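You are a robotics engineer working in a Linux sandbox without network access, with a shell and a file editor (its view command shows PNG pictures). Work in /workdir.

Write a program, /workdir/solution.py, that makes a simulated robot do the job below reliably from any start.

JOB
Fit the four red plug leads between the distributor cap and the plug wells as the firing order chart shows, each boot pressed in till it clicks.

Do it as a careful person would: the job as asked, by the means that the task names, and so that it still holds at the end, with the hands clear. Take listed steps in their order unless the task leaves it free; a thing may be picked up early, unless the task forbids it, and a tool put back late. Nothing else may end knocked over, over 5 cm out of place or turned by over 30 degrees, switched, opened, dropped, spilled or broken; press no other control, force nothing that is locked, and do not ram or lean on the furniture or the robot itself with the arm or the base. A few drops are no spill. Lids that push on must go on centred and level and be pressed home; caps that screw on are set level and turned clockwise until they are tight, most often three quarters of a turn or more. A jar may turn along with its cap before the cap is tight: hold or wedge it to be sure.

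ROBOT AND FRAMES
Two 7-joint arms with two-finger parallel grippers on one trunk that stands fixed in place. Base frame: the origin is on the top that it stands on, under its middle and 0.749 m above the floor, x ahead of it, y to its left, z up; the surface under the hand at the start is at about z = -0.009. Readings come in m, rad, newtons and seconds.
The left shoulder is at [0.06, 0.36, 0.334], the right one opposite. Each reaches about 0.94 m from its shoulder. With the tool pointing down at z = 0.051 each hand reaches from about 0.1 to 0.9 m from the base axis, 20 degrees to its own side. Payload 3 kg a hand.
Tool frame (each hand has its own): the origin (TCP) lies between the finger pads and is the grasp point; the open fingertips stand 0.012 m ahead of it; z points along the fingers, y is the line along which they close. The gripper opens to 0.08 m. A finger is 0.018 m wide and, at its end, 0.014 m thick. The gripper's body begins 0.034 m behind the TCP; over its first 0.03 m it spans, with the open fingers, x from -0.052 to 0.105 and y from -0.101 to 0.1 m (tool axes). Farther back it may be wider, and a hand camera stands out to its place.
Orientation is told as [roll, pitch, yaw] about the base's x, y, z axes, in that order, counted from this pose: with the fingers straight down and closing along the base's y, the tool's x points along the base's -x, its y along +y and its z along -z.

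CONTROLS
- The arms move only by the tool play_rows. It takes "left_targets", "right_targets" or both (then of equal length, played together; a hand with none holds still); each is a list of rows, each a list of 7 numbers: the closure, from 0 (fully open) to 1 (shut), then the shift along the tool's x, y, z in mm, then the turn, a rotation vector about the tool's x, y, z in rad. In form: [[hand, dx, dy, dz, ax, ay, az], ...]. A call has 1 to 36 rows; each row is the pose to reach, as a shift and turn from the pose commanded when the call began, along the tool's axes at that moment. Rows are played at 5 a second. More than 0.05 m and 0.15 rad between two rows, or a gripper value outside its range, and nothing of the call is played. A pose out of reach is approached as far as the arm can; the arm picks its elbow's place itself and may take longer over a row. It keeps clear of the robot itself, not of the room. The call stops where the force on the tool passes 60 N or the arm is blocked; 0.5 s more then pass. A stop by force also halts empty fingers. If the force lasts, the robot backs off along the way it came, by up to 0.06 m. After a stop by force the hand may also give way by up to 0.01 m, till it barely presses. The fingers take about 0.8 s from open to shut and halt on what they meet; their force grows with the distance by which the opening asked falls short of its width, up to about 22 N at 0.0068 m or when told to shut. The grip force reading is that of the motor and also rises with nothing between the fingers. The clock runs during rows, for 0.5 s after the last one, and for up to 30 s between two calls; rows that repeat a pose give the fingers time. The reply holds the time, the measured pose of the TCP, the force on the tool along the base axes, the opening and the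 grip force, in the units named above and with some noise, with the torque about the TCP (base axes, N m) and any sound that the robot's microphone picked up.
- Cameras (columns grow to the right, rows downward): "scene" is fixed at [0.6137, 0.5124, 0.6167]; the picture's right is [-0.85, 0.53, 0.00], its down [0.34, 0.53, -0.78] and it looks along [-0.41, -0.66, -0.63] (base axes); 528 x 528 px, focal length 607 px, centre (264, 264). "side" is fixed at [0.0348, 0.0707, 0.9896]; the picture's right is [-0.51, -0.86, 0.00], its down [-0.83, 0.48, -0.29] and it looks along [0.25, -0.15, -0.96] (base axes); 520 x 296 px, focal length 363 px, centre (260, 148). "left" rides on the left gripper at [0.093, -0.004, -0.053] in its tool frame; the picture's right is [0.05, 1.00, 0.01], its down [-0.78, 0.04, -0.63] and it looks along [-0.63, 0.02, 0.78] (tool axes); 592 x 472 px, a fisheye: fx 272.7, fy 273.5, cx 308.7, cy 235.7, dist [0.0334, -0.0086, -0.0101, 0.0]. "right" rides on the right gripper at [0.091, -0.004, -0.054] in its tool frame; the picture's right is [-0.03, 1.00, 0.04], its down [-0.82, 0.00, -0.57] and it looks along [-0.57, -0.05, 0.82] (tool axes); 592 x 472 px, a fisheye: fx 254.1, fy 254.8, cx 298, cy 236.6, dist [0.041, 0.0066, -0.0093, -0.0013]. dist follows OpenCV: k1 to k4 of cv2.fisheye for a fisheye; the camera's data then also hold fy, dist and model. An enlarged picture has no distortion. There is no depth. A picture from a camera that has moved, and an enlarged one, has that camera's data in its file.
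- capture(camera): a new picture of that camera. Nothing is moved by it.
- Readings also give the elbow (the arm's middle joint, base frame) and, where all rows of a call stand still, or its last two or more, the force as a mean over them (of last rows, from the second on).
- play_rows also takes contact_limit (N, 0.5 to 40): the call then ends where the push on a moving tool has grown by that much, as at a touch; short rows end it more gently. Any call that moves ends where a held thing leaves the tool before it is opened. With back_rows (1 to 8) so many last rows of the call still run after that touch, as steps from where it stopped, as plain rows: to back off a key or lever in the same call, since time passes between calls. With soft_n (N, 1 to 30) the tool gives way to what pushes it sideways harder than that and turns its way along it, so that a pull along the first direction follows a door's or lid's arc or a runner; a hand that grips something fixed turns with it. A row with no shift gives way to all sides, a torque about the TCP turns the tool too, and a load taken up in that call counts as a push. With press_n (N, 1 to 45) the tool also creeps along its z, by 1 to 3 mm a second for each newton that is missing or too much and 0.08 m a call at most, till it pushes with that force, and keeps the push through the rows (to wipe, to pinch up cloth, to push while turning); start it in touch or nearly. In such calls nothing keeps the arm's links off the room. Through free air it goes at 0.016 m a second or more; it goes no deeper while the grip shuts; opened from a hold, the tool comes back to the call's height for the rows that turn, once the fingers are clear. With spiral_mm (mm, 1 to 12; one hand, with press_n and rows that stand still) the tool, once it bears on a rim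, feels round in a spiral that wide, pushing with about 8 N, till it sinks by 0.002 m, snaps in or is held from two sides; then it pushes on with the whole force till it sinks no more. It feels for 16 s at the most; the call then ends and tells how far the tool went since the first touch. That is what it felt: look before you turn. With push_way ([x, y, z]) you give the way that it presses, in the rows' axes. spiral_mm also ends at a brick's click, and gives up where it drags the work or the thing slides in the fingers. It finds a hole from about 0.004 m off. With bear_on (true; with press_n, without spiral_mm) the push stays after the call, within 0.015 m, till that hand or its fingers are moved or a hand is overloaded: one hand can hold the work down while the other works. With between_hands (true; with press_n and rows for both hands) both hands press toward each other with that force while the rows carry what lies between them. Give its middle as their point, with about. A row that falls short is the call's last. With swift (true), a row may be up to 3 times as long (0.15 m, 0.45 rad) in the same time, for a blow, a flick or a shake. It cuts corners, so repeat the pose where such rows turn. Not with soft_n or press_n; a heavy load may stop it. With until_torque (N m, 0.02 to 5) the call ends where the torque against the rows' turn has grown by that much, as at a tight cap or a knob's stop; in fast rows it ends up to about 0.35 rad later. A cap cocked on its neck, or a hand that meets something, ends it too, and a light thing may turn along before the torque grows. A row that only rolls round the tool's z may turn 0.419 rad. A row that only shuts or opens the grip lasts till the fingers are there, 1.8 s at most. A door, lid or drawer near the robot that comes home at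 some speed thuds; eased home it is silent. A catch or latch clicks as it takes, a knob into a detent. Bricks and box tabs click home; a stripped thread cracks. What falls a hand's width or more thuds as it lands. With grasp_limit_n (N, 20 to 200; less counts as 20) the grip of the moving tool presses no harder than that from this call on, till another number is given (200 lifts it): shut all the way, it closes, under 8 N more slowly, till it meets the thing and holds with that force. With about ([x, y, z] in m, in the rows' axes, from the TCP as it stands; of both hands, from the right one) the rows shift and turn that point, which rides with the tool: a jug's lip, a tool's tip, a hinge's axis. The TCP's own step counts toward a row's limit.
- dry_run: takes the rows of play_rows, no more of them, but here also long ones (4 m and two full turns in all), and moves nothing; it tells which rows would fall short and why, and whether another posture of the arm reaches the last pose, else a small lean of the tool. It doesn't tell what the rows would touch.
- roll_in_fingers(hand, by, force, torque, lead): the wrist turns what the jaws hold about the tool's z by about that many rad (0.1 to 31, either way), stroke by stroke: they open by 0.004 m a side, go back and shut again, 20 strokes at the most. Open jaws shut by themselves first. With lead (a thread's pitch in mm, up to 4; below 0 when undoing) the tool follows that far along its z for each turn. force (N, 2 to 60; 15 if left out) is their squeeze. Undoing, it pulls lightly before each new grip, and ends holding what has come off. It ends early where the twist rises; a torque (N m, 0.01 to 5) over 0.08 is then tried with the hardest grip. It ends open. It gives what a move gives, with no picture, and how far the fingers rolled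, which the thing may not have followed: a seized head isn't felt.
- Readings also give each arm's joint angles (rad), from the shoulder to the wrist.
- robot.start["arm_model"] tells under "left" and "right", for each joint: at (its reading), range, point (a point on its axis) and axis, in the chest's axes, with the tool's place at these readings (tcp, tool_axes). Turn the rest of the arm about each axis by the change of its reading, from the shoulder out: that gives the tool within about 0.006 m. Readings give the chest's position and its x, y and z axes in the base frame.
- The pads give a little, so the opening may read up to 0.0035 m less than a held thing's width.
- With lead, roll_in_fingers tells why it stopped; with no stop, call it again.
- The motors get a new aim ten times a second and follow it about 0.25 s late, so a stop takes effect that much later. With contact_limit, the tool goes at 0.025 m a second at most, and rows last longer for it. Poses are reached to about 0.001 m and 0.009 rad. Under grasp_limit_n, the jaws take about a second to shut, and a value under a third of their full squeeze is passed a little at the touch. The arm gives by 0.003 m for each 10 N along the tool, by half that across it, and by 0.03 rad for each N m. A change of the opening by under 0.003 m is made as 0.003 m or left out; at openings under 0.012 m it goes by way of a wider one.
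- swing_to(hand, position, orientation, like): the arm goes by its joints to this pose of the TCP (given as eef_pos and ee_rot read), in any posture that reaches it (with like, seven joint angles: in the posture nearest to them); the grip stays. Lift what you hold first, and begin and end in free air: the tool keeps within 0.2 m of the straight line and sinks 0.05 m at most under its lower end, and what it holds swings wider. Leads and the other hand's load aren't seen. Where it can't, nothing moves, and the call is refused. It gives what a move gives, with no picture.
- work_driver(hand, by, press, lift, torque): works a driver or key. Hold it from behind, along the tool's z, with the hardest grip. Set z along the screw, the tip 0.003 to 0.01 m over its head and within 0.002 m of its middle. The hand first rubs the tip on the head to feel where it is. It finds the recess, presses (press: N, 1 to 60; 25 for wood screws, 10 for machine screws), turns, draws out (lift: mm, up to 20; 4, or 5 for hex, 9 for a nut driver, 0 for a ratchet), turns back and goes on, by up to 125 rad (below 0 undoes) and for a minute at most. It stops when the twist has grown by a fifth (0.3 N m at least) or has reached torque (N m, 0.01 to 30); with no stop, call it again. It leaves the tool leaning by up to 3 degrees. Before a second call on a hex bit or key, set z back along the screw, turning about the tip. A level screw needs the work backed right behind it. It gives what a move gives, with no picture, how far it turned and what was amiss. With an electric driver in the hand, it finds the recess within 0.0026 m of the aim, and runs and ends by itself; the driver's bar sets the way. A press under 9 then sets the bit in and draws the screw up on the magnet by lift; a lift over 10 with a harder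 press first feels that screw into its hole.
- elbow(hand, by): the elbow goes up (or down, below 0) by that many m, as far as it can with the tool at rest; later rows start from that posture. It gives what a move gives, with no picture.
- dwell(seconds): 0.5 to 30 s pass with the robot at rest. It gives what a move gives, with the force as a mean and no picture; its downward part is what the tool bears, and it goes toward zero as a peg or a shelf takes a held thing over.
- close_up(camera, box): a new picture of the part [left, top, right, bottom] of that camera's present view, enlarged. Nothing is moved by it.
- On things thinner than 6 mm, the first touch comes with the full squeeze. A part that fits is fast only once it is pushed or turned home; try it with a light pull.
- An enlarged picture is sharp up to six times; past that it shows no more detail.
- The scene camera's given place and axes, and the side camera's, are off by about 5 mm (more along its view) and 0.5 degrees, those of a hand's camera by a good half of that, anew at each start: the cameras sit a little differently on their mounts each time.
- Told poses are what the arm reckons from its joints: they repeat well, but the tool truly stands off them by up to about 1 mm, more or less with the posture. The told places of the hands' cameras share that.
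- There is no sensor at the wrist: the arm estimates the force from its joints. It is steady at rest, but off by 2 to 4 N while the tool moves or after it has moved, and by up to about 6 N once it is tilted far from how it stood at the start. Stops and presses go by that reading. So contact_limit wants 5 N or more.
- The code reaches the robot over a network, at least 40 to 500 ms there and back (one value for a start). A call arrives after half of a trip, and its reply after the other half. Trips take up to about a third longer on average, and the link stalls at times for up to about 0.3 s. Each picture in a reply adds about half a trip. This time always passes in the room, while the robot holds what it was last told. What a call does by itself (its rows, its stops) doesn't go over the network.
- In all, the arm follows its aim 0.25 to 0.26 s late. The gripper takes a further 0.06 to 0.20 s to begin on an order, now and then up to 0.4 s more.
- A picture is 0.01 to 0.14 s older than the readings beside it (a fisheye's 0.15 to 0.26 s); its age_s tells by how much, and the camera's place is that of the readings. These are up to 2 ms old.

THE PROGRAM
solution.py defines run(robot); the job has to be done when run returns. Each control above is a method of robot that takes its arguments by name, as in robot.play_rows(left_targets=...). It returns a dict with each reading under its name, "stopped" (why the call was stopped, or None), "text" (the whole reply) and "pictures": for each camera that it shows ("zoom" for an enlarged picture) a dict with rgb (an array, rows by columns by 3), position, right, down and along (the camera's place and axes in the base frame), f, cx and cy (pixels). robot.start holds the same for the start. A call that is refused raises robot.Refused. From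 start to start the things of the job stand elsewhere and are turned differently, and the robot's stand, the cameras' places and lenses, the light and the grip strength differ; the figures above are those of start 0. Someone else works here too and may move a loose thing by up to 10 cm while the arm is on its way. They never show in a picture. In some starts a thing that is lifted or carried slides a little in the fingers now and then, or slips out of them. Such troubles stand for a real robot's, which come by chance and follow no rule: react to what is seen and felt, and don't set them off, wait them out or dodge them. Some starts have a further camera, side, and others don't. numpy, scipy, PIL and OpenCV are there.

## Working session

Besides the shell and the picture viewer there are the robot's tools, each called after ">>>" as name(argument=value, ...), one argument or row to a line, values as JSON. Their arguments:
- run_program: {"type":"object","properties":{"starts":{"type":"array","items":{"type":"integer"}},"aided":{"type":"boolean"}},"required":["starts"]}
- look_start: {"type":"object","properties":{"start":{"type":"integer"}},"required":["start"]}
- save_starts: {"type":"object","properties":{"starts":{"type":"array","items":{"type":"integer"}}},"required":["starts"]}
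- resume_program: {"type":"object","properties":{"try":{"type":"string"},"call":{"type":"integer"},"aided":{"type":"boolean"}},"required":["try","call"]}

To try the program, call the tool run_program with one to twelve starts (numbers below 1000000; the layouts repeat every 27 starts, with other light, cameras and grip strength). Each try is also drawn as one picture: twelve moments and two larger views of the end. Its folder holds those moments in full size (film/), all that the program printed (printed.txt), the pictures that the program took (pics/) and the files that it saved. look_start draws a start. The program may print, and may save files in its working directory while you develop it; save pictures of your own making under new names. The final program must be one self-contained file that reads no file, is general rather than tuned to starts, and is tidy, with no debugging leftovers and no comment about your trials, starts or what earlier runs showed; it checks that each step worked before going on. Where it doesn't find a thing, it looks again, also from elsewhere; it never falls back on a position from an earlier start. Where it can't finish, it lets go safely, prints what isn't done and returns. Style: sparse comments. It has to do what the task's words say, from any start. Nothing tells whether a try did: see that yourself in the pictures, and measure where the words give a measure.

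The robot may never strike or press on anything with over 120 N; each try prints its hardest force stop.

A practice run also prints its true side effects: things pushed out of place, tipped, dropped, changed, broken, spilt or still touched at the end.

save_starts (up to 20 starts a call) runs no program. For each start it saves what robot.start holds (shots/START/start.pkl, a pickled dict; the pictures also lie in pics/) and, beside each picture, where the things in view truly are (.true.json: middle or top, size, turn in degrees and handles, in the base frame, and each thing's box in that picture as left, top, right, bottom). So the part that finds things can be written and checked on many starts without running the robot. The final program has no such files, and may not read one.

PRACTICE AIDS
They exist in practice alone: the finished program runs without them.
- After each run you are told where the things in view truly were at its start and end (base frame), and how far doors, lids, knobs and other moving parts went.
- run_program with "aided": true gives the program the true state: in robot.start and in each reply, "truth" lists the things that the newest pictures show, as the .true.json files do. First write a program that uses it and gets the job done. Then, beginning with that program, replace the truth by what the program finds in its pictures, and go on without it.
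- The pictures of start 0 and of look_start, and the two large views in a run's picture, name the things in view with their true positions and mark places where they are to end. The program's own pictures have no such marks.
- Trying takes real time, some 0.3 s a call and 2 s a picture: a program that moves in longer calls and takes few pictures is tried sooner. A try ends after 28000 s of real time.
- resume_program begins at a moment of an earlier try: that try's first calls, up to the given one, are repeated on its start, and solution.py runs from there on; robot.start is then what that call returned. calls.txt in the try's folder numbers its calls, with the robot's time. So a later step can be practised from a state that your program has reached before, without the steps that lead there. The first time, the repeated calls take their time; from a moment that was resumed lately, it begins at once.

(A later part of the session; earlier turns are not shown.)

```bash
cd /workdir && cat dev/parts/20_see*
```

```text
# ---------------------------------------------------------------- cables

CABLE_RADIUS = 0.0035
RIDGE_SCALES = np.array([1.6, 2.6, 4.2, 6.8])


def fused(wide, enlarged):
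    """One picture with the field of the first and the detail of the second."""
    axes = dict(zip(("right", "down", "along"), wide.pose.R.T))
    view = View(dict(axes, rgb=0, position=wide.pose.p, f=400, cx=420, cy=350, model="fisheye", dist=[0]), wide.camera)
    points = view.pose.p + view.rays(grid(np.arange(640), np.arange(840))[..., ::-1])
    pixels = enlarged.project(points)
    view.rgb = np.where(enlarged.shows(pixels)[..., None], sample(enlarged.rgb, pixels), wide.colours(points))
    view.robot = wide.robot
    return view


def unhidden(view):
    """Mask of the pixels that the robot does not cover."""
    rows, columns = view.rgb.shape[:2]
    pixels = grid(np.arange(3.5, rows, 8), np.arange(3.5, columns, 8))[..., ::-1]
    centres, radii = view.robot[:, :3] - view.pose.p, view.robot[:, 3]
    ahead = norm(centres) > radii + 0.015
    covered = view.rays(pixels) @ centres[ahead].T > np.sqrt(norm(centres[ahead]) ** 2 - radii[ahead] ** 2)
    return cv2.resize(np.float32(view.shows(pixels) & ~covered.any(axis=-1)), (columns, rows))


def features(view):
    """Channels that are high on rubber, on brass, on red cable and wherever the view is free."""
    if view.maps is None:
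        r, g, b = np.moveaxis(view.rgb, -1, 0)
        light = view.rgb.max(axis=-1) + 1.5 * np.maximum(0, blur(g - (r + b) / 2, 1))
        brass = 0.85 * g - b - 0.5 * np.maximum(0, r - 1.35 * g) - np.maximum(0, g - r)
        view.maps = np.dstack([-light, np.maximum(brass, 0), np.maximum(r - 1.2 * np.maximum(g, b), 0) / 3, unhidden(view)])
    return view.maps


def ridges(view):
    """How much each pixel looks like the middle of a red cable, at four apparent widths; -1 where hidden."""
    if view.ridges is None:
        red, free = features(view)[..., 2], features(view)[..., 3]
        layers = []
        for sigma in RIDGE_SCALES:
            smooth = blur(red, sigma)
            xx, yy, xy = (cv2.Sobel(smooth, -1, *order) / 4 for order in ((2, 0), (0, 2), (1, 1)))
            bend = sigma ** 2 * (np.hypot((xx - yy) / 2, xy) - (xx + yy) / 2)
            layers.append(np.where(free > 0.9, np.tanh(np.maximum(bend, 0) / 11) * ramp(red, 8, 20), -1))
        view.ridges = np.dstack(layers).astype(np.float32)
    return view.ridges


def cable_seen(view, points):
    values = sample(ridges(view) + 1, view.project(points)) - 1
    size = 0.65 * CABLE_RADIUS * view.f[0] / norm(points - view.pose.p)
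    layer = np.searchsorted(np.sqrt(RIDGE_SCALES[1:] * RIDGE_SCALES[:-1]), size)
    return np.take_along_axis(values, layer[..., None], axis=-1)[..., 0]


def cable_score(views, points):
    values = np.array([cable_seen(view, points) for view in views])
    return np.maximum(values, 0).sum(axis=0) / np.maximum(np.sum(values >= 0, axis=0), 0.6 * len(views))


def thinned(points, cell):
    """Indices of the first point in each cell of space, in their order."""
    return np.sort(np.unique(np.floor(points / cell).astype(np.int64) @ [1, 1 << 16, 1 << 32], return_index=True)[1])


def cable_cloud(views, stand):
    """Points on the cables' middle lines."""
    heights = stand.table + np.arange(0.001, 0.33, 0.0025)
    found, scores = [], []
    for view in views:
        ridge = ridges(view)[..., :3].max(axis=-1)
        pixels = np.argwhere((ridge > 0.5) & (ridge > ndimage.maximum_filter(ridge, 3) - 0.02))[::3, ::-1]
        rays = view.rays(pixels)
        rays = rays[rays[:, 2] < -0.3]
        points = view.pose.p + rays[:, None] * ((heights - view.pose.p[2]) / rays[:, 2:])[..., None]
        misses = np.zeros(points.shape[:2])
        for other in views:
            alive = misses < 2
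            misses[alive] += np.abs(cable_seen(other, points[alive])) < 0.1 if alive.any() else 0
        score = np.zeros(points.shape[:2])
        if np.any(misses < 2):
            score[misses < 2] = cable_score(views, points[misses < 2])
        found.append(points[np.arange(len(points)), score.argmax(axis=1)])
        scores.append(score.max(axis=1))
    found, scores = np.vstack(found), np.concatenate(scores)
    found = found[np.argsort(-scores)[:np.sum(scores > 0.55)]]
    found = found[stand_distance(found, stand) > 0.001]
    found = found[thinned(found, 0.003)]
    return found[cKDTree(found).query_ball_point(found, 0.012, return_length=True) > 3]


# ---------------------------------------------------------------- boots

@dataclass
class Kind:
    """A boot's outline: where its chamfer, plug, body and cone end, counted from the tip, and their radii."""
    name: str
    chamfer: float
    plug: float
    body: float
    length: float
    tip_radius: float
    plug_radius: float
    radius: float
    cone_radius: float
    root_radius: float

    def scaled(self, s):
        return Kind(self.name, *(s * v for v in list(vars(self).values())[1:]))


SHORT = Kind("short", 0.002, 0.0133, 0.035, 0.0462, 0.0022, 0.0036, 0.0078, 0.007, 0.00405)
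LONG = Kind("long", 0.002, 0.0318, 0.0618, 0.072, 0.0058, 0.0072, 0.0101, 0.0096, 0.004)


@dataclass(eq=False)
class Boot:
    """`way` points from the cable to the tip."""
    kind: Kind
    tip: np.ndarray
    way: np.ndarray
    score: float = 0.0
    hole: int = None

    @property
    def seated(self):
        return self.hole is not None

    def at(self, distance):
        return self.tip - np.multiply.outer(distance, self.way)

    @property
    def root(self):
        return self.at(self.kind.length)

    @property
    def middle(self):
        return self.at((self.kind.plug + self.kind.body) / 2)

    def balls(self):
        k = self.kind
        plug = np.linspace(k.plug_radius, k.plug, 4)
        body = np.linspace(k.plug + 0.004, k.body, 6)
        return np.vstack([spheres(self.at(plug), k.plug_radius), spheres(self.at(body), k.radius)])

    def moved(self, pose):
        return Boot(self.kind, pose.world(self.tip), pose.R @ self.way, self.score)


def outline(kind, tips, ways, eye, margin, density=1):
    """Points just inside and outside the edges that boots show to an eye, and the channel that tells them apart."""
    k = kind
    ahead = np.sum((tips - eye) * ways, axis=1)[:, None]
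    toward = across(eye - tips, ways)
    reach = np.maximum(norm(toward), 1e-3)[:, None]
    toward = toward / reach
    sideways = np.cross(ways, toward)
    plug = int(k.name == "short")
    slope = (k.root_radius - k.cone_radius) / (k.length - k.body)
    sides = [(t, k.plug_radius, 0, plug) for t in np.linspace(1.5 * k.chamfer, 0.75 * k.plug, density * (4 - plug))]
    sides += [(t, k.radius, 0, 0) for t in np.linspace(k.plug + 0.001, k.body - 0.001, 5 * density)]
    sides += [(k.length - d, k.root_radius - slope * d, slope, 0) for d in np.linspace(0, 0.009, density + 2)[1:-1]]
    sides += [(k.length + 0.006, CABLE_RADIUS, 0, 2)]
    edges = [(t, r, np.clip((r + m * (ahead - t)) / reach, -1, 1), 0, 1, channel) for t, r, m, channel in sides]
    behind = np.sign(ahead - k.plug)
    blunt = np.abs(ahead) > reach
    edges += [(k.chamfer * blunt, np.where(blunt, k.plug_radius, k.tip_radius), np.sign(ahead) * c, -1, 0, plug)
              for c in (0.99, 0.85)]
    edges += [(k.plug, k.radius, behind * (0.5 + 0.2 * plug), -1, 0.3, 0)]
    edges += [(k.length, k.root_radius, c + 0 * ahead, -1, 0, 2) for c in (0.99, 0.93)]
    edges += [(k.plug, np.where(behind > 0, k.radius, k.plug_radius), 0.98 + 0 * ahead, 1, 0, 1)] * plug
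    t, r, cos, along, out, channel = (np.hstack([np.broadcast_to(v, ahead.shape) for v in column] * 2)[..., None]
                                      for column in zip(*edges))
    sin = np.sqrt(1 - cos ** 2) * np.repeat([1, -1], len(edges))[:, None]
    radial = cos * toward[:, None] + sin * sideways[:, None]
    points = tips[:, None] - t * ways[:, None] + r * radial
    step = margin * (out * radial - along * ways[:, None])
    return np.stack([points - step, points + step]), channel[0, :, 0]


def boot_scores(views, kind, tips, ways, margin):
    total = count = 0
    for view in views:
        sigma = max(0.7, round(0.6 * margin * view.f[0] / np.median(norm(tips - view.pose.p))))
        if sigma not in view.soft:
            view.soft[sigma] = blur(features(view), sigma)
        points, channel = outline(kind, tips, ways, view.pose.p, margin)
        values = sample(view.soft[sigma], view.project(points))
        inner, outer = values[:, :, np.arange(len(channel)), channel]
        contrast = np.maximum((inner - outer) / (np.abs(inner - outer) + 6), -0.3)
        contrast = np.where(channel == 0, np.minimum(contrast, ramp(inner, -130, -80)), contrast)
        contrast -= (channel != 2) * ramp(values[0, ..., 2], 15, 35) * 0.5
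        free = values[..., 3].min(axis=0)
        total = total + np.mean(free * contrast + (1 - free) * 0.1, axis=1)
        count = count + np.mean(free + (1 - free) * 0.3, axis=1)
    return total / count


def best_views(views, point, count):
    def merit(view):
        return sample(features(view), view.project(point))[3] * view.f[0] / norm(point - view.pose.p)

    return sorted(views, key=merit)[-count:]


def fit_boot(views, boot, shift, tilt, margins=(0.003, 0.002, 0.0013, 0.0013), tries=150):
    """The pose near a guess that best matches the pictures; shift and tilt are the spreads searched, per axis."""
    random = np.random.default_rng(1)
    half = boot.kind.length / 2
    mean = np.concatenate([boot.at(half), boot.way])
    root = np.diag(np.concatenate([np.broadcast_to(shift, 3), np.broadcast_to(tilt, 3)]))
    covariance = root @ root
    for margin in np.repeat(margins, 2):
        x = np.vstack([mean, random.multivariate_normal(mean, covariance, tries)])
        x[:, 3:] = unit(x[:, 3:])
        scores = boot_scores(views, boot.kind, x[:, :3] + half * x[:, 3:], x[:, 3:], margin)
        best = x[np.argsort(-scores)[:12]]
        covariance = 0.85 * (best - mean).T @ (best - mean) / len(best) + 0.1 * covariance
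        mean, tries = best.mean(axis=0), min(tries, 150)
    way = unit(mean[3:])
    tip = mean[:3] + half * way
    return Boot(boot.kind, tip, way, boot_scores(views, boot.kind, tip[None], way[None], margins[-1])[0])


def true_edges(view, boot, reach):
    """Where the picture has the boot's edges, within `reach` of its outline: pixels, normals and weights."""
    points, channel = outline(boot.kind, boot.tip[None], boot.way[None], view.pose.p, reach, 4)
    inner, outer = view.project(points[:, 0])
    share, rows = np.linspace(0, 1, 61), np.arange(len(inner))
    pixels = inner[:, None] + share[:, None] * (outer - inner)[:, None]
    pace = 60 / norm(outer - inner)[:, None]
    signal = sample(blur(features(view), 1.2), pixels)[rows, :, channel]
    steep = norm(np.gradient(sample(blur(view.rgb, 1), pixels), axis=1)) * pace
    steep = ndimage.gaussian_filter1d(steep, 0.7 * pace.mean(), axis=1)
    falling = np.maximum(-np.gradient(signal, axis=1) * pace, 0)
    peak = np.argmax(np.sqrt(steep * falling) * np.exp(-6 * (share - 0.5) ** 2), axis=1)
    around = steep * (np.abs(np.arange(61) - peak[:, None]) < 3 * pace)
    mass = np.maximum(around - 0.6 * around.max(axis=1)[:, None], 1e-9)
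    found = inner + (mass @ share / mass.sum(axis=1))[:, None] * (outer - inner)
    weights = ramp(steep[rows, peak], 3, 25) * ramp(falling[rows, peak], 0.5, 2) * sample(features(view), found)[:, 3]
    return found, unit(outer - inner), weights


def measure_held(views, guess):
    """The boot's pose in the fingers, from pictures in tool axes; its score is the share of its edges that fit."""
    kind, grip = guess.kind, guess.tip @ guess.way
    axes = frame(guess.way, [0, 1, 0])
    spread = np.array([0.001, 0.002, 0.005, 0.03, 0.13])

    def posed(x):
        way = unit(guess.way + x[..., 3:] @ axes[:, :2].T)
        return Boot(kind, guess.at(grip) + x[..., :3] @ axes.T + grip * way, way)

    def misses(x, edges):
        boot = posed(x[None])
        pixels = [view.project(outline(kind, boot.tip, boot.way, view.pose.p, 0, 4)[0][0, 0]) for view in views]
        return np.array([np.sum((at - found) * normals, axis=1) * norm(view.pose.p) / view.f[0]
                         for view, at, (found, normals, _) in zip(views, pixels, edges)])

    def residuals(x, edges, weights, noise):
        off = misses(x, edges) / noise
        return np.append(0.5 * weights * off / np.sqrt(1 + off ** 2 / 4), x / spread)

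    starts = np.random.default_rng(4).normal(0, spread, (6000, 5))
    scores = boot_scores(views, kind, posed(starts).tip, posed(starts).way, 0.0015)
    fits = []
    for x in starts[np.argsort(0.005 * norm(starts / spread) ** 2 - scores)[:5]]:
        for reach, noise in ((0.003, 5e-4), (0.002, 3e-4), (0.0015, 2e-4)):
            edges = [true_edges(view, posed(x), reach) for view in views]
            weights = np.array([edge[2] for edge in edges])
            x = least_squares(residuals, x, x_scale=spread, max_nfev=6, args=(edges, weights, noise)).x
        fits.append(posed(x))
        fits[-1].score = np.mean(np.sqrt(weights) * np.exp(-(misses(x, edges) / 5e-4) ** 2))
    return max(fits, key=lambda boot: boot.score)


def find_boots(views, cloud, kinds, known):
    """The boots at the cables' ends, other than the known ones."""
    tree = cKDTree(cloud)
    roots = cloud[thinned(cloud, 0.005)]
    ways = np.array([np.linalg.svd(cloud[near] - cloud[near].mean(axis=0), full_matrices=False)[2][0]
                     for near in tree.query_ball_point(roots, 0.016)])
    roots, ways = np.repeat(np.vstack([roots, roots]), 40, axis=0), np.repeat(np.vstack([ways, -ways]), 40, axis=0)
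    random = np.random.default_rng(2)
    roots = roots + ways * random.uniform(0, 0.007, (len(ways), 1))
    ways = unit(ways + random.normal(0, 0.2, ways.shape))
    cores = roots[:, None] + ways[:, None] * np.array([[0.006], [0.016], [0.028]])
    values = np.array([sample(features(view), view.project(cores)) for view in views])
    light = np.sum(np.minimum(-values[..., 0], 110) * values[..., 3], axis=(0, 2)) + 110
    keep = np.argsort(light / (values[..., 3].sum(axis=(0, 2)) + 1))[:2500]
    roots, ways = roots[keep], ways[keep]
    candidates = []
    for kind in kinds:
        tips = roots + kind.length * ways
        scores = boot_scores(views, kind, tips, ways, 0.003)
        for boot in known:
            scores[norm(roots - boot.root) < 0.012] = -1
        for _ in range(10):
            k = scores.argmax()
            if scores[k] < 0.15:
                break
            near = best_views(views, tips[k], 5)
            fan = unit(ways[k] + random.normal(0, 0.15, (500, 3)))
            ends = roots[k] + random.normal(0, 0.0015, fan.shape) + kind.length * fan
            best = boot_scores(near, kind, ends, fan, 0.003).argmax()
            candidates.append(fit_boot(near, Boot(kind, ends[best], fan[best]), 0.002, 0.08))
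            scores[norm(roots - roots[k]) + 0.02 * norm(ways - ways[k]) < 0.022] = -1
    boots = []
    for boot in sorted(candidates, key=lambda boot: -boot.score):
        others = known + boots
        apart = all(sphere_gap(boot.balls()[:, :3], other.balls()).min() > 0 for other in others)
        if boot.score > 0.3 and apart and sum(other.kind.name == boot.kind.name for other in others) < 4:
            boots.append(boot)
    return boots


# ---------------------------------------------------------------- whole leads

STEP = 0.008


@dataclass(eq=False)
class Lead:
    short: Boot
    long: Boot
    line: np.ndarray

    @property
    def length(self):
        return norm(np.diff(self.line, axis=0)).sum()

    def mate(self, boot):
        return self.long if boot.kind.name == "short" else self.short


def follow_cable(views, start, ends, boots):
    """Smooth lines along red cable from one boot to any of the others, as (end, cost, line)."""
    random = np.random.default_rng(3)
    cover = np.vstack([boot.balls() for boot in boots])
    lines, ways, costs, arrivals = start.root[None, None], -start.way[None], np.zeros(1), []
    for _ in range(int(0.52 / STEP)):
        parent = random.integers(0, len(ways), 5000)
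        new = unit(ways[parent] + random.normal(0, 0.2, (len(parent), 3)))
        points = lines[parent, -1] + STEP * new
        miss = 1 - ramp(cable_score(views, points), 0.15, 0.75)
        miss *= np.where(sphere_gap(points, cover) < 0.008, 0.5, 1)
        total = costs[parent] + miss + 1.5 * norm(new - ways[parent]) ** 2
        keep = np.argsort(total)
        keep = keep[thinned(points[keep] + 0.012 * new[keep], 0.004)[:250]]
        lines, ways, costs = np.hstack([lines[parent[keep]], points[keep, None]]), new[keep], total[keep]
        for k, end in enumerate(ends):
            off = lines[:, -1] - end.root
            final = costs + (norm(across(off, end.way)) / 0.004) ** 2 + 3 * norm(ways - end.way) ** 2
            final[norm(off) > STEP] = np.inf
            if final.min() < np.inf:
                arrivals.append((k, final.min(), np.vstack([lines[final.argmin(), :-1], end.root])))
    return arrivals


def link_boots(views, boots, length=None):
    """Pair short and long boots along their cables, which are all of one length."""
    shorts, longs = ([boot for boot in boots if boot.kind.name == name] for name in ("short", "long"))
    options = [(i, j, cost / len(line), Lead(short, longs[j], line)) for i, short in enumerate(shorts)
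               for j, cost, line in follow_cable(views, short, longs, boots)]
    if not options:
        return []
    if length is None:
        clearest = {i: lead.length for i, _, _, lead in sorted(options, key=lambda option: -option[2])}
        length = np.median(list(clearest.values()))
    costs, leads = np.ones((len(shorts), len(longs))), {}
    for i, j, cost, lead in options:
        cost += 0.1 * ((lead.length - length) / 0.025) ** 2
        if cost < costs[i, j]:
            costs[i, j], leads[i, j] = cost, lead
    dbg('links', costs.round(2).tolist(), length)
    return [leads[pair] for pair in zip(*linear_sum_assignment(costs)) if costs[pair] < 0.7]
```

```bash
cd /workdir && cat dev/parts/17_chart* dev/parts/40_arm* dev/parts/45_room* dev/parts/50_rig*
```

```text
# ---------------------------------------------------------------- the chart and the labels

NUMERALS = ([(8, 6), (24, 0), (24, 60), (8, 60), (40, 60)],
            [(6, 4), (22, 0), (36, 5), (39, 16), (34, 29), (6, 55), (6, 60), (40, 60)],
            [(8, 2), (26, 0), (38, 10), (33, 25), (17, 28), (34, 32), (40, 46), (28, 60), (6, 58)],
            [(35, 60), (35, 0), (29, 0), (3, 39), (3, 45), (45, 45)])


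def glyph(ink):
    """The main blot of ink, centred and brought to one height."""
    labels, count = ndimage.label(ink)
    if not count:
        return np.zeros(32 * 32)
    blot = labels == 1 + np.argmax(ndimage.sum(ink, labels, range(1, count + 1)))
    x, y, width, height = cv2.boundingRect(blot.astype(np.uint8))
    steps = np.linspace(-0.6, 0.6, 32) * height
    shape = blur(sample(np.float32(blot), grid(steps, steps)[..., ::-1] + [x + width / 2, y + height / 2]), 1.5)
    return unit((shape - shape.mean()).ravel())


def read_numbers(patches):
    """Which of the numbers 1 to 4 each upright patch shows; None if they are not legible."""
    patterns = [glyph(cv2.polylines(np.zeros((100, 100), np.uint8), [np.array(strokes) + 10], False, 1, 12))
                for strokes in NUMERALS]
    likeness = np.array([glyph(patch < 0.6 * np.percentile(patch, 80)) for patch in patches]) @ np.transpose(patterns)
    rows, columns = linear_sum_assignment(-likeness)
    dbg(likeness[rows, columns].round(2), np.sort(likeness, axis=1)[:, -2].round(2))
    return (columns + 1).tolist() if likeness[rows, columns].min() > 0.7 else None


def read_chart(view):
    """The numbers on the chart's drawing of the cap, clockwise; None if it is not in view."""
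    r, g, b = np.moveaxis(blur(view.rgb, 0.7), -1, 0)
    outlines, tree = cv2.findContours(np.uint8((r > 1.35 * g) | (r + g + b < 300)), cv2.RETR_CCOMP, cv2.CHAIN_APPROX_NONE)
    areas = np.array([cv2.contourArea(line) for line in outlines])
    for disc in np.flatnonzero(areas > 1200):
        circles = np.flatnonzero((tree[0, :, 3] == disc) & (areas > 0.05 * areas[disc]) & (areas < 0.2 * areas[disc]))
        if len(circles) != 4:
            continue
        centres = np.array([cv2.fitEllipse(outlines[k])[0] for k in circles])
        middle = centres.mean(axis=0)
        upward = view.project(view.pose.p + view.rays(middle) + 0.01 * UP) - middle
        clockwise = np.argsort(np.angle(((centres - middle) @ [1, 1j]) / (upward @ [1, 1j])) % (2 * np.pi))
        corners = np.float32([[1, -1], [1, 1], [-1, 1], [-1, -1]])
        warp = cv2.getPerspectiveTransform(corners, np.float32(centres[clockwise]))
        window = grid(np.linspace(-0.56, 0.56, 48), np.linspace(-0.42, 0.42, 36))[..., ::-1]
        numbers = read_numbers([sample(g, cv2.perspectiveTransform(window + corner, warp)) for corner in corners])
        if numbers:
            return numbers
    return None


def read_wells(views, stand):
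    window = grid(np.linspace(-0.0152, -0.0268, 48), np.linspace(0.005, -0.005, 42), [0])[:, :, 0] * stand.scale
    labels = [well + window @ stand.pose.R.T for well in stand.holes[:4]]
    for view in views:
        numbers = read_numbers([view.colours(label)[..., 1] for label in labels])
        if numbers:
            return numbers
    raise Trouble("the wells' numbers are not legible")


def ringed_tower(views, stand):
    """Which tower has the white ring that marks number 1."""
    angles = np.linspace(0, 2 * np.pi, 24, endpoint=False)
    ring = stand.scale * np.column_stack([0.0093 * np.cos(angles), 0.0093 * np.sin(angles), 0 * angles - 0.015])
    whiteness = sum(view.colours(stand.holes[4:, None] + ring).min(axis=-1).mean(axis=1) for view in views
                    if view.shows(view.project(stand.holes[4:]), 20).all())
    dbg(whiteness)
    return int(np.argmax(whiteness))


# ---------------------------------------------------------------- arm model

def finger_spheres(opening):
    pad = spheres(grid([-0.005, 0.005], [0.004, 0.0105], [-0.003, 0.008]), 0.0045)
    shank = spheres([[0, 0.014, -0.014], [0, 0.017, -0.027]], 0.01)
    one = np.vstack([pad, shank]) + [0, opening / 2, 0, 0]
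    return np.vstack([one, one * [1, -1, 1, 1]])


def hand_spheres(lens):
    """The gripper's body, its camera and the flange, in tool axes."""
    camera = lens + [-0.003, 0, -0.017]
    return np.vstack([
        spheres(grid([-0.009, 0.009], np.linspace(-0.091, 0.091, 13), [-0.046]), 0.012),
        spheres(grid([0], np.linspace(-0.082, 0.082, 7), [-0.068, -0.092]), 0.024),
        spheres(grid([-0.043], [-0.008, 0.008], [-0.054, -0.073]), 0.011),
        spheres(camera, 0.022),
        spheres(np.linspace(camera, [0.028, 0, -0.093], 4)[1:], 0.012),
        spheres([[0, 0.068, -0.13], [0, -0.068, -0.13]], 0.028),
        spheres(grid([0], [0], [-0.135, -0.175, -0.215, -0.255]), 0.05)])


class Arm:
    """Kinematics of one arm, for many postures at once."""

    def __init__(self, model, chest):
        self.at = np.array(model["at"])
        self.low, self.high = np.array(model["range"]).T
        self.points = chest.world(np.array(model["point"]))
        self.axes = unit(np.array(model["axis"]) @ chest.R.T)
        self.tool = chest.then(Pose(turn(turn_of(np.array(model["tool_axes"]).T)), np.array(model["tcp"])))
        self.skews = [np.cross(np.eye(3), axis) for axis in self.axes]
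        self.inward = -np.sign(self.points[0, 1])

    def forward(self, q):
        """Tool rotations, tool places, joint places and joint axes."""
        change = np.atleast_2d(q) - self.at
        R, t = np.tile(np.eye(3), (len(change), 1, 1)), np.zeros((len(change), 3))
        points, axes = [], []
        for point, axis, K, a in zip(self.points, self.axes, self.skews, change.T[:, :, None, None]):
            points.append(R @ point + t)
            axes.append(R @ axis)
            R = R @ (np.eye(3) + np.sin(a) * K + (1 - np.cos(a)) * (K @ K))
            t = points[-1] - R @ point
        return R @ self.tool.R, R @ self.tool.p + t, np.stack(points, 1), np.stack(axes, 1)

    def pose(self, q):
        R, p, _, _ = self.forward(q)
        return Pose(R[0], p[0])

    def solve(self, goal_R, goal_p, seeds, rounds=30):
        """Postures near the seeds that reach the goals, and which of them do."""
        q = np.clip(np.atleast_2d(seeds), self.low + 0.06, self.high - 0.06)
        goal_R, goal_p = np.broadcast_to(goal_R, (len(q), 3, 3)), np.broadcast_to(goal_p, (len(q), 3))
        done = np.zeros(len(q), bool)
        for _ in range(rounds):
            todo = np.flatnonzero(~done)
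            if not len(todo):
                break
            R, p, points, axes = self.forward(q[todo])
            twist = turn_of(goal_R[todo] @ R.transpose(0, 2, 1))
            error = np.hstack([goal_p[todo] - p, 0.3 * twist])
            done[todo] = norm(error) < 3e-4
            Jt = np.concatenate([np.cross(axes, p[:, None] - points), 0.3 * axes], axis=2)
            step = (Jt @ np.linalg.solve(Jt.transpose(0, 2, 1) @ Jt + 2e-4 * np.eye(6), error[..., None]))[..., 0]
            step /= np.maximum(1, np.abs(step).max(axis=1) / 0.4)[:, None]
            q[todo] = np.clip(q[todo] + step, self.low + 0.06, self.high - 0.06)
        return q, done

    def strain(self, q):
        """How awkward postures are: near the joints' ends, or twisted."""
        room = np.minimum(q - self.low, self.high - q)
        twist = 0.15 * q[..., 2] ** 2 + 0.04 * q[..., 4] ** 2 + 0.05 * q[..., 0] ** 2
        return twist + np.sum(np.maximum(0, 1 - room / 0.3) ** 2, axis=-1) * 2 + 2 * ramp(q[..., 5], 0.55, 0.15)

    def body(self, q, hand):
        """Centres and radii of spheres that cover the hand, then the wrist, then the rest of the arm."""
        R, p, points, axes = self.forward(q)
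        upper, elbow, wrist = (points[:, j] for j in (2, 3, 5))
        forearm = axes[:, 4] * np.sign(np.sum(axes[:, 4] * (wrist - elbow), axis=1))[:, None]
        side = self.inward * axes[:, 5]
        links = [(wrist, 0.058), (wrist + 0.075 * side, 0.056), ((wrist + p - 0.21 * R[:, :, 2]) / 2, 0.055),
                 (wrist + 0.085 * side - 0.07 * forearm, 0.045), (wrist + 0.07 * side - 0.13 * forearm, 0.045),
                 (wrist + 0.03 * side - 0.2 * forearm, 0.06), (wrist - 0.27 * forearm, 0.062),
                 (wrist - 0.33 * forearm, 0.062), (elbow + 0.05 * axes[:, 3], 0.068),
                 (elbow - 0.05 * axes[:, 3], 0.068), (upper, 0.065)]
        centres = np.concatenate([p[:, None] + hand[:, :3] @ R.transpose(0, 2, 1),
                                  np.stack([c for c, _ in links], axis=1)], axis=1)
        return centres, np.concatenate([hand[:, 3], [r for _, r in links]])


# ---------------------------------------------------------------- obstacles

def box_distance(points, low, high):
    d = np.maximum(np.array(low) - points, points - np.array(high))
    return norm(np.maximum(d, 0)) + np.minimum(d.max(axis=-1), 0)


def post_distance(points, centre, radius, top):
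    d = np.stack([norm(points[..., :2] - centre) - radius, points[..., 2] - top], axis=-1)
    return norm(np.maximum(d, 0)) + np.minimum(d.max(axis=-1), 0)


def robot_distance(points, shoulders):
    """Distance to the trunk and to the arms' columns."""
    d = [box_distance(points, [-0.125, -0.04, -1], [0.083, 0.04, 0.116]),
         post_distance(points, [0, 0], 0.058, 0.07), post_distance(points, [0, 0], 0.035, 2)]
    for shoulder in shoulders:
        x, y, z = shoulder
        d += [post_distance(points, [x, y], 0.102, z), norm(points - shoulder) - 0.138,
              box_distance(points, [x - 0.16, y - 0.097, -1], [x + 0.078, y + 0.097, 0.06])]
    return np.min(d, axis=0)


def stand_distance(points, stand):
    p = stand.pose.local(points) / stand.scale
    cap = TOWERS[:, :2].mean(axis=0)
    d = [box_distance(p, [-0.057, -0.19, -1], [0.057, 0.19, 0.005]),
         box_distance(p, [-0.034, -0.175, -1], [0.034, 0.027, 0.0615]),
         box_distance(p, [-0.017, 0.1, -1], [0.017, 0.177, 0.043]),
         post_distance(p, cap, 0.048, 0.045), post_distance(p, cap, 0.044, 0.061)]
    d += [post_distance(p, tower[:2], 0.008, 0.0785) for tower in TOWERS]
    return np.min(d, axis=0) * stand.scale


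def backdrop_distance(points, stand):
    """Distance to the chart behind the stand and to the things on the bench beyond its far end."""
    p = stand.pose.local(points)
    return np.minimum(np.maximum(0.93 * (0.075 * stand.scale - p[..., 0]) + 0.36 * p[..., 2], p[..., 2] - 0.3),
                      np.maximum(p[..., 1] + 0.19 * stand.scale + 0.16, p[..., 2] - 0.16))


# ---------------------------------------------------------------- moving and looking

MARGINS = np.array([0.012, 0.02])  # room kept to rigid things and to cables


class Rig:
    """The robot, with what is known of the room around it."""

    def __init__(self, robot):
        self.robot, self.reading = robot, robot.start
        chest = Pose(np.array(robot.start["chest axes"], float).T, np.array(robot.start["chest position"]))
        self.arms = {h: Arm(robot.start["arm_model"][h], chest) for h in HANDS}
        self.closure = {h: 0.0 for h in HANDS}
        self.white = {h: np.ones(3, np.float32) for h in HANDS}
        self.trim = {h: Pose(np.eye(3), np.zeros(3)) for h in HANDS}
        self.lens = {h: View(robot.capture(camera=h)["pictures"][h], h) for h in HANDS}
        self.told_mount = {h: self.pose(h).inverse().then(self.lens[h].pose) for h in HANDS}
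        self.shell = {h: hand_spheres(self.told_mount[h].p) for h in HANDS}
        self.proven = {h: [self.joints(h)] for h in HANDS}
        self.random = np.random.default_rng(0)
        self.stand = None
        self.hard = self.soft = np.zeros((0, 4))
        self.sounds, self.failed = "", []

    def pose(self, hand):
        R = Rotation.from_euler("xyz", self.reading[hand + "_ee_rot"]).as_matrix() @ TOOL_DOWN
        return Pose(R, np.array(self.reading[hand + "_eef_pos"], float))

    def joints(self, hand):
        return np.array(self.reading[hand + "_joint angles"], float)

    def width(self, hand):
        return self.reading[hand + "_width"]

    def wrench(self, hand):
        return np.array([self.reading[hand + "_ft_force"], self.reading[hand + "_torque"]], float)

    def mount(self, hand):
        return self.told_mount[hand].then(self.trim[hand])

    def take(self, reply):
        self.reading = reply
        self.sounds += "".join(line for line in reply["text"].splitlines() if line.startswith("heard"))
        if "out of reach" in reply["text"]:
            raise Trouble("a pose was out of reach")
        return reply["stopped"]

    def rows(self, hand, poses):
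        now = self.pose(hand)
        return [[self.closure[hand], *(1000 * now.local(p.p)).tolist(), *turn_of(now.R.T @ p.R).tolist()]
                for p in poses]

    def play(self, hand, poses, **options):
        for k in range(0, len(poses), 36):
            stopped = self.take(self.robot.play_rows(**{hand + "_targets": self.rows(hand, poses[k:k + 36])}, **options))
            if stopped:
                return stopped
        return None

    def slide(self, hand, *goals, step=0.02, **options):
        poses = [pose for a, b in zip((self.pose(hand),) + goals, goals) for pose in a.line_to(b, step, 0.1)]
        return self.play(hand, poses + poses[-1:], **options)

    def can_slide(self, hand, *goals):
        q = [self.joints(hand)]
        for a, b in zip((self.pose(hand),) + goals, goals):
            for pose in a.line_to(b, 0.02, 0.1):
                solved, reached = self.arms[hand].solve(pose.R, pose.p, q[-1])
                if not reached[0] or norm(solved[0] - q[-1]) > 0.6:
                    return False
                q.append(solved[0])
        gaps = self.arm_gap(hand, np.array(q))
        return gaps.min() > min(-0.003, gaps[0] - 0.002)

    def grip(self, hand, opening):
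        self.closure[hand] = float(np.clip(1 - opening / 0.08, 0, 1))
        self.play(hand, [self.pose(hand)] * 2)
        return self.width(hand)

    def balls(self, hand):
        shape = np.vstack([finger_spheres(self.width(hand)), self.shell[hand]])
        centres, radii = self.arms[hand].body(self.joints(hand), shape)
        centres[0, :len(shape)] = self.pose(hand).world(shape[:, :3])
        return np.column_stack([centres[0], radii])

    def view(self, hand, data):
        view = View(data, hand)
        view.rgb /= self.white[hand]
        view.pose = view.pose.then(self.trim[hand])
        view.robot = np.vstack([self.balls(h) for h in HANDS])
        return view

    def look(self, hand):
        return self.view(hand, self.robot.capture(camera=hand)["pictures"][hand])

    def zoom(self, hand, point, radius):
        """An enlarged picture of what lies within that radius of a point."""
        lens = self.lens[hand]
        lens.pose = self.pose(hand).then(self.mount(hand))
        half = np.clip(lens.f[0] * np.arctan(radius / norm(point - lens.pose.p)) / 1.1, 45, 145)
        middle = np.clip(lens.project(point), half, np.array(lens.rgb.shape[1::-1]) - half)
        box = np.round([*(middle - half), *(middle + half)]).astype(int).tolist()
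        return self.view(hand, self.robot.close_up(camera=hand, box=box)["pictures"]["zoom"])

    @contextmanager
    def minding(self, balls):
        """For a while, keep clear of these spheres too."""
        first = len(self.soft)
        self.soft = np.vstack([self.soft, balls])
        try:
            yield
        finally:
            self.soft = np.delete(self.soft, first + np.arange(len(balls)), axis=0)

    def room(self, points):
        """Distance to whatever does not give way, the bench top aside."""
        shoulders = [arm.points[0] for arm in self.arms.values()]
        return np.min([robot_distance(points, shoulders), stand_distance(points, self.stand),
                       backdrop_distance(points, self.stand), sphere_gap(points, self.hard)], axis=0)

    def arm_gap(self, hand, q, floor=0.0):
        """Least room between the arm, fingers aside, and anything rigid but the other arm."""
        centres, radii = self.arms[hand].body(q, self.shell[hand])
        large = radii > 0.03
        gap = np.minimum(self.room(centres) - 0.005 * large,
                         centres[..., 2] - self.stand.table - np.where(large, 0.03, floor)) - radii
        own = norm(centres[:, ~large, None] - centres[:, None, -7:]) - radii[-7:] - radii[~large, None]
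        return np.minimum(gap.min(axis=1), own.min(axis=(1, 2)) - 0.01)

    def free_gaps(self, hand, q, apart=0.025):
        """Least room of the whole arm to anything rigid, and to the cables."""
        fingers = finger_spheres(self.width(hand))
        centres, radii = self.arms[hand].body(q, np.vstack([fingers, self.shell[hand]]))
        tips = centres[:, :len(fingers)]
        own = np.minimum(self.room(tips) - fingers[:, 3], tips[..., 2] - self.stand.table - 0.035)
        other = sphere_gap(centres, self.balls(other_hand(hand)), 0.3) - radii - apart
        return np.column_stack([np.min([self.arm_gap(hand, q, 0.03), own.min(axis=1), other.min(axis=1)], axis=0),
                                (sphere_gap(centres, self.soft) - radii).min(axis=1)])

    def postures(self, hand, goal, count=75):
        """Different postures that reach a pose without touching anything rigid, the easiest first."""
        arm, now = self.arms[hand], self.joints(hand)
        proven = self.random.choice(self.proven[hand][-60:], count // 2)
        seeds = np.vstack([now, now + self.random.normal(0, 0.5, (count // 3, 7)), self.random.normal(proven, 0.15),
                           self.random.uniform(arm.low, arm.high, (count, 7)) * [0.6, 1, 0.6, 1, 0.9, 1, 1]])
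        q, reached = arm.solve(goal.R, goal.p, seeds)
        q = q[reached]
        q = q[self.arm_gap(hand, q) > 0]
        q = q[np.argsort(arm.strain(q) + 0.1 * norm(q - now))]
        q = q[[k for k in range(len(q)) if norm(q[:k] - q[k]).min(initial=9) > 0.25]]
        self.proven[hand] += list(q)
        return q

    def passable(self, hand, start, ends):
        """Which swings from one posture to others keep clear, and the room at both their ends."""
        ends = np.atleast_2d(ends)
        q = np.linspace(start + 0 * ends, ends, int(np.abs(ends - start).max() / 0.04) + 3).reshape(-1, 7)
        gaps = self.free_gaps(hand, q).reshape(-1, len(ends), 2)
        places = self.arms[hand].forward(q)[1].reshape(-1, len(ends), 3)
        near_ends = np.min([gaps[k] - 0.003 + 0.12 * norm(places - places[k])[..., None] for k in (0, -1)], axis=0)
        return np.all(gaps >= np.minimum(MARGINS, near_ends), axis=(0, 2)), gaps[0], gaps[-1]

    def way_out(self, hand, q):
        """Postures that lead from q, step by step, up into the free air above the work."""
        arm, chain, count = self.arms[hand], [q], 40
        for _ in range(14):
            pose = arm.pose(chain[-1])
            if pose.p[2] > self.stand.table + 0.32:
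                break
            size, noise = self.random.uniform(0.2, 1, (count, 1)), self.random.normal(size=(count, 13))
            ends = arm.solve(turn(0.15 * size * noise[:, :3]) @ pose.R, pose.p + size * (0.05 * UP + 0.035 * noise[:, 3:6]),
                             chain[-1] + 0.08 * size * noise[:, 6:], 3)[0]
            clear, before, after = self.passable(hand, chain[-1], ends)
            clear &= np.all(after >= np.minimum(MARGINS, before), axis=1)
            merit = arm.forward(ends)[1][:, 2] + np.minimum(after, 0.04) @ [1.5, 2.5] - 0.02 * arm.strain(ends)
            if clear.any():
                chain.append(ends[clear][merit[clear].argmax()])
        return chain

    def bridge(self, hand, start, goal):
        """Up to two postures by which the arm gets from start to goal; None if there are none."""
        arm = self.arms[hand]
        if self.passable(hand, start, goal)[0]:
            return []
        for spread in (0.3, 0.5, 0.8):
            nodes = start + self.random.uniform(0, 1, (80, 1)) * (goal - start) + self.random.normal(0, spread, (80, 7))
            nodes = np.clip(nodes, arm.low + 0.15, arm.high - 0.15)
            nodes = nodes[np.all(self.free_gaps(hand, nodes) > MARGINS + 0.01, axis=1)]
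            nodes = nodes[np.argsort(norm(nodes - start) + norm(nodes - goal))][:12]
            first, last = ([k for k, node in enumerate(nodes) if self.passable(hand, end, node)[0]] for end in (start, goal))
            for i, j in sorted(itertools.product(first, last), key=lambda ij: (ij[0] != ij[1], sum(ij)))[:12]:
                if i == j or self.passable(hand, nodes[i], nodes[j])[0]:
                    return [nodes[i], nodes[j]][i == j:]
        return None

    def straightened(self, hand, chain):
        """The chain without its first posture and without those that can be skipped."""
        route, at = [], 0
        while at < len(chain) - 1:
            skips = (k for k in range(len(chain) - 1, at + 1, -1) if self.passable(hand, chain[at], chain[k])[0])
            at = next(skips, at + 1)
            route.append(chain[at])
        return route

    def route(self, hand, goals):
        """Postures that lead through free air to one of the goals; None if there are none."""
        for goal in goals[:4]:
            if self.passable(hand, self.joints(hand), goal)[0]:
                return [goal]
        for goal in itertools.islice(itertools.cycle(goals), 4):
            up, down = self.way_out(hand, self.joints(hand)), self.way_out(hand, goal)[::-1]
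            between = self.bridge(hand, up[-1], down[0])
            if between is not None:
                return self.straightened(hand, up + between + down)
        return None

    def hops(self, hand, start, end):
        """Postures that cut a swing into short pieces wherever it comes near a cable."""
        q = np.linspace(start, end, int(np.abs(end - start).max() / 0.015) + 2)
        centres = self.arms[hand].body(q, self.shell[hand][:26])[0][:, :26]
        way = np.cumsum(norm(np.diff(centres, axis=0)).max(axis=1) * (self.free_gaps(hand, q[1:])[:, 1] < 0.035))
        return [*q[1:-2][np.diff(np.ceil(way[:-1] / 0.03)) > 0], end]

    def follow(self, hand, route):
        """Swing along a route; where the arm is caught, it goes back and shuns that spot."""
        trail = [self.joints(hand)]
        try:
            for end in route:
                for q in self.hops(hand, trail[-1], end):
                    self.swing(hand, q)
                    if norm(self.wrench(hand)[0]) > 12:
                        raise Trouble("something pulled at the %s hand" % hand)
                trail.append(end)
        except Trouble:
            self.soft = np.vstack([self.soft, spheres(self.pose(hand).p, 0.02)])
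            for q in trail[::-1]:
                self.swing(hand, q)
            raise

    def travel(self, hand, goals):
        """Go to one of the postures; tells whether there was a way."""
        route = self.route(hand, goals)
        self.follow(hand, route or [])
        return route is not None

    def rise(self, hand):
        self.follow(hand, self.straightened(hand, self.way_out(hand, self.joints(hand))))

    def swing(self, hand, q, depth=2):
        arm, start = self.arms[hand], self.joints(hand)
        track = arm.forward(np.linspace(start, q, 12))[1]
        bulge = norm(track - np.linspace(track[0], track[-1], 12)).max()
        if depth == 0 or (bulge < 0.15 and track[:, 2].min() > min(track[0, 2], track[-1, 2]) - 0.04):
            goal = arm.pose(q)
            angles = Rotation.from_matrix(goal.R @ TOOL_DOWN).as_euler("xyz")
            try:
                return self.insist(self.take(self.robot.swing_to(hand=hand, position=goal.p.tolist(),
                                                                 orientation=angles.tolist(), like=q.tolist())))
            except self.robot.Refused:
                if depth == 0:
                    return self.insist(self.slide(hand, *map(arm.pose, np.linspace(start, q, 5)[1:])))
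        self.swing(hand, (start + q) / 2, depth - 1)
        return self.swing(hand, q, depth - 1)

    @staticmethod
    def insist(stopped):
        if stopped:
            raise Trouble("a move was %s" % stopped.split(";")[0])

    def back_off(self, hand, distance, toward):
        """Move straight into freer air, roughly in that direction."""
        arm, pose = self.arms[hand], self.pose(hand)
        ways = unit(unit(toward) + self.random.normal(0, 0.5, (40, 3)) * np.linspace(0, 1, 40)[:, None])
        q, merit = np.tile(self.joints(hand), (40, 1)), 0.03 * ways @ unit(toward)
        least = min(self.free_gaps(hand, q[0])[0, 0] - 0.002, 0.002)
        for share in np.linspace(0, 1, 7)[1:]:
            q, reached = arm.solve(pose.R, pose.p + share * distance * ways, q)
            gaps = np.minimum(self.free_gaps(hand, q), 0.02)
            merit += np.where(reached & (gaps[:, 0] > least), gaps @ [0.2, 0.1], -np.inf)
        if merit.max() > -np.inf:
            self.slide(hand, pose.shifted(distance * ways[merit.argmax()]), step=0.008, contact_limit=25)

    def park(self, hand):
        place = np.array([0.33, 0.58 if hand == "left" else -0.58, 0.44])
        if norm(self.pose(hand).p - place) > 0.03 and not self.travel(hand, self.postures(hand, Pose(TOOL_DOWN, place))):
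            raise Trouble("no free way for the %s arm" % hand)

    def peer(self, hand, eye, target, right=(0, 1, 0), dip=0.3):
        """Bring the camera to `eye`, or near it, with the target just clear of the fingers."""
        for stray in np.linspace(0, 1, 16):
            place = eye + stray * self.random.normal([0, 0, 0.03], [0.06, 0.08, 0.03])
            axes = frame(target - place, right) @ turn([0, 0, stray * self.random.normal(0, 0.6)]) @ turn([-dip, 0, 0])
            q = self.postures(hand, Pose(axes, place).then(self.mount(hand).inverse()))
            if self.travel(hand, q[self.free_gaps(hand, q).min(axis=1) > 0.02]):
                return True
        return False

    def watch(self, hand, target, blind, cable):
        """Bring the camera to where it has a free view of the target, across the direction `blind`."""
        arm, mount, count = self.arms[hand], self.mount(hand), 6000
        ways = unit(self.random.normal([0, 0, 0.7], [1, 1, 0.3], (count, 3)))
        distances = self.random.uniform(0.17, 0.42, count)
        R = frame(-ways, self.random.normal(size=(count, 3))) @ turn(self.random.uniform([-0.5, -0.6, 0], [0, 0.6, 0], (count, 3)))
        R = R @ mount.R.T
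        p = target + distances[:, None] * ways - R @ mount.p
        costs = 4 * distances + 2.5 * (ways @ blind) ** 2 + 2 * ways[:, 2] ** 2
        some = np.flatnonzero((R[:, 2, 2] < -0.55) & (np.abs(ways @ blind) < 0.8) & (ways[:, 2] < 0.8))
        steps = np.arange(0.016, 0.17, 0.008)
        sight = target + steps[:, None] * ways[some, None]
        costs[some] += 1.5 * ramp(sphere_gap(sight, self.soft).min(axis=1), 0.015, 0)
        free = np.minimum(self.room(sight), sphere_gap(sight, self.balls(other_hand(hand)))) > np.minimum(0.3 * steps, 0.015)
        some = some[free.all(axis=1)]
        q, reached = arm.solve(R[some], p[some], np.tile(self.joints(hand), (len(some), 1)))
        costs = costs[some] + arm.strain(q) + 0.1 * norm(q - self.joints(hand))
        with self.minding(cable):
            usable = reached & (self.free_gaps(hand, q, 0.06).min(axis=1) > 0.02)
            return self.travel(hand, q[usable][np.argsort(costs[usable])])
```

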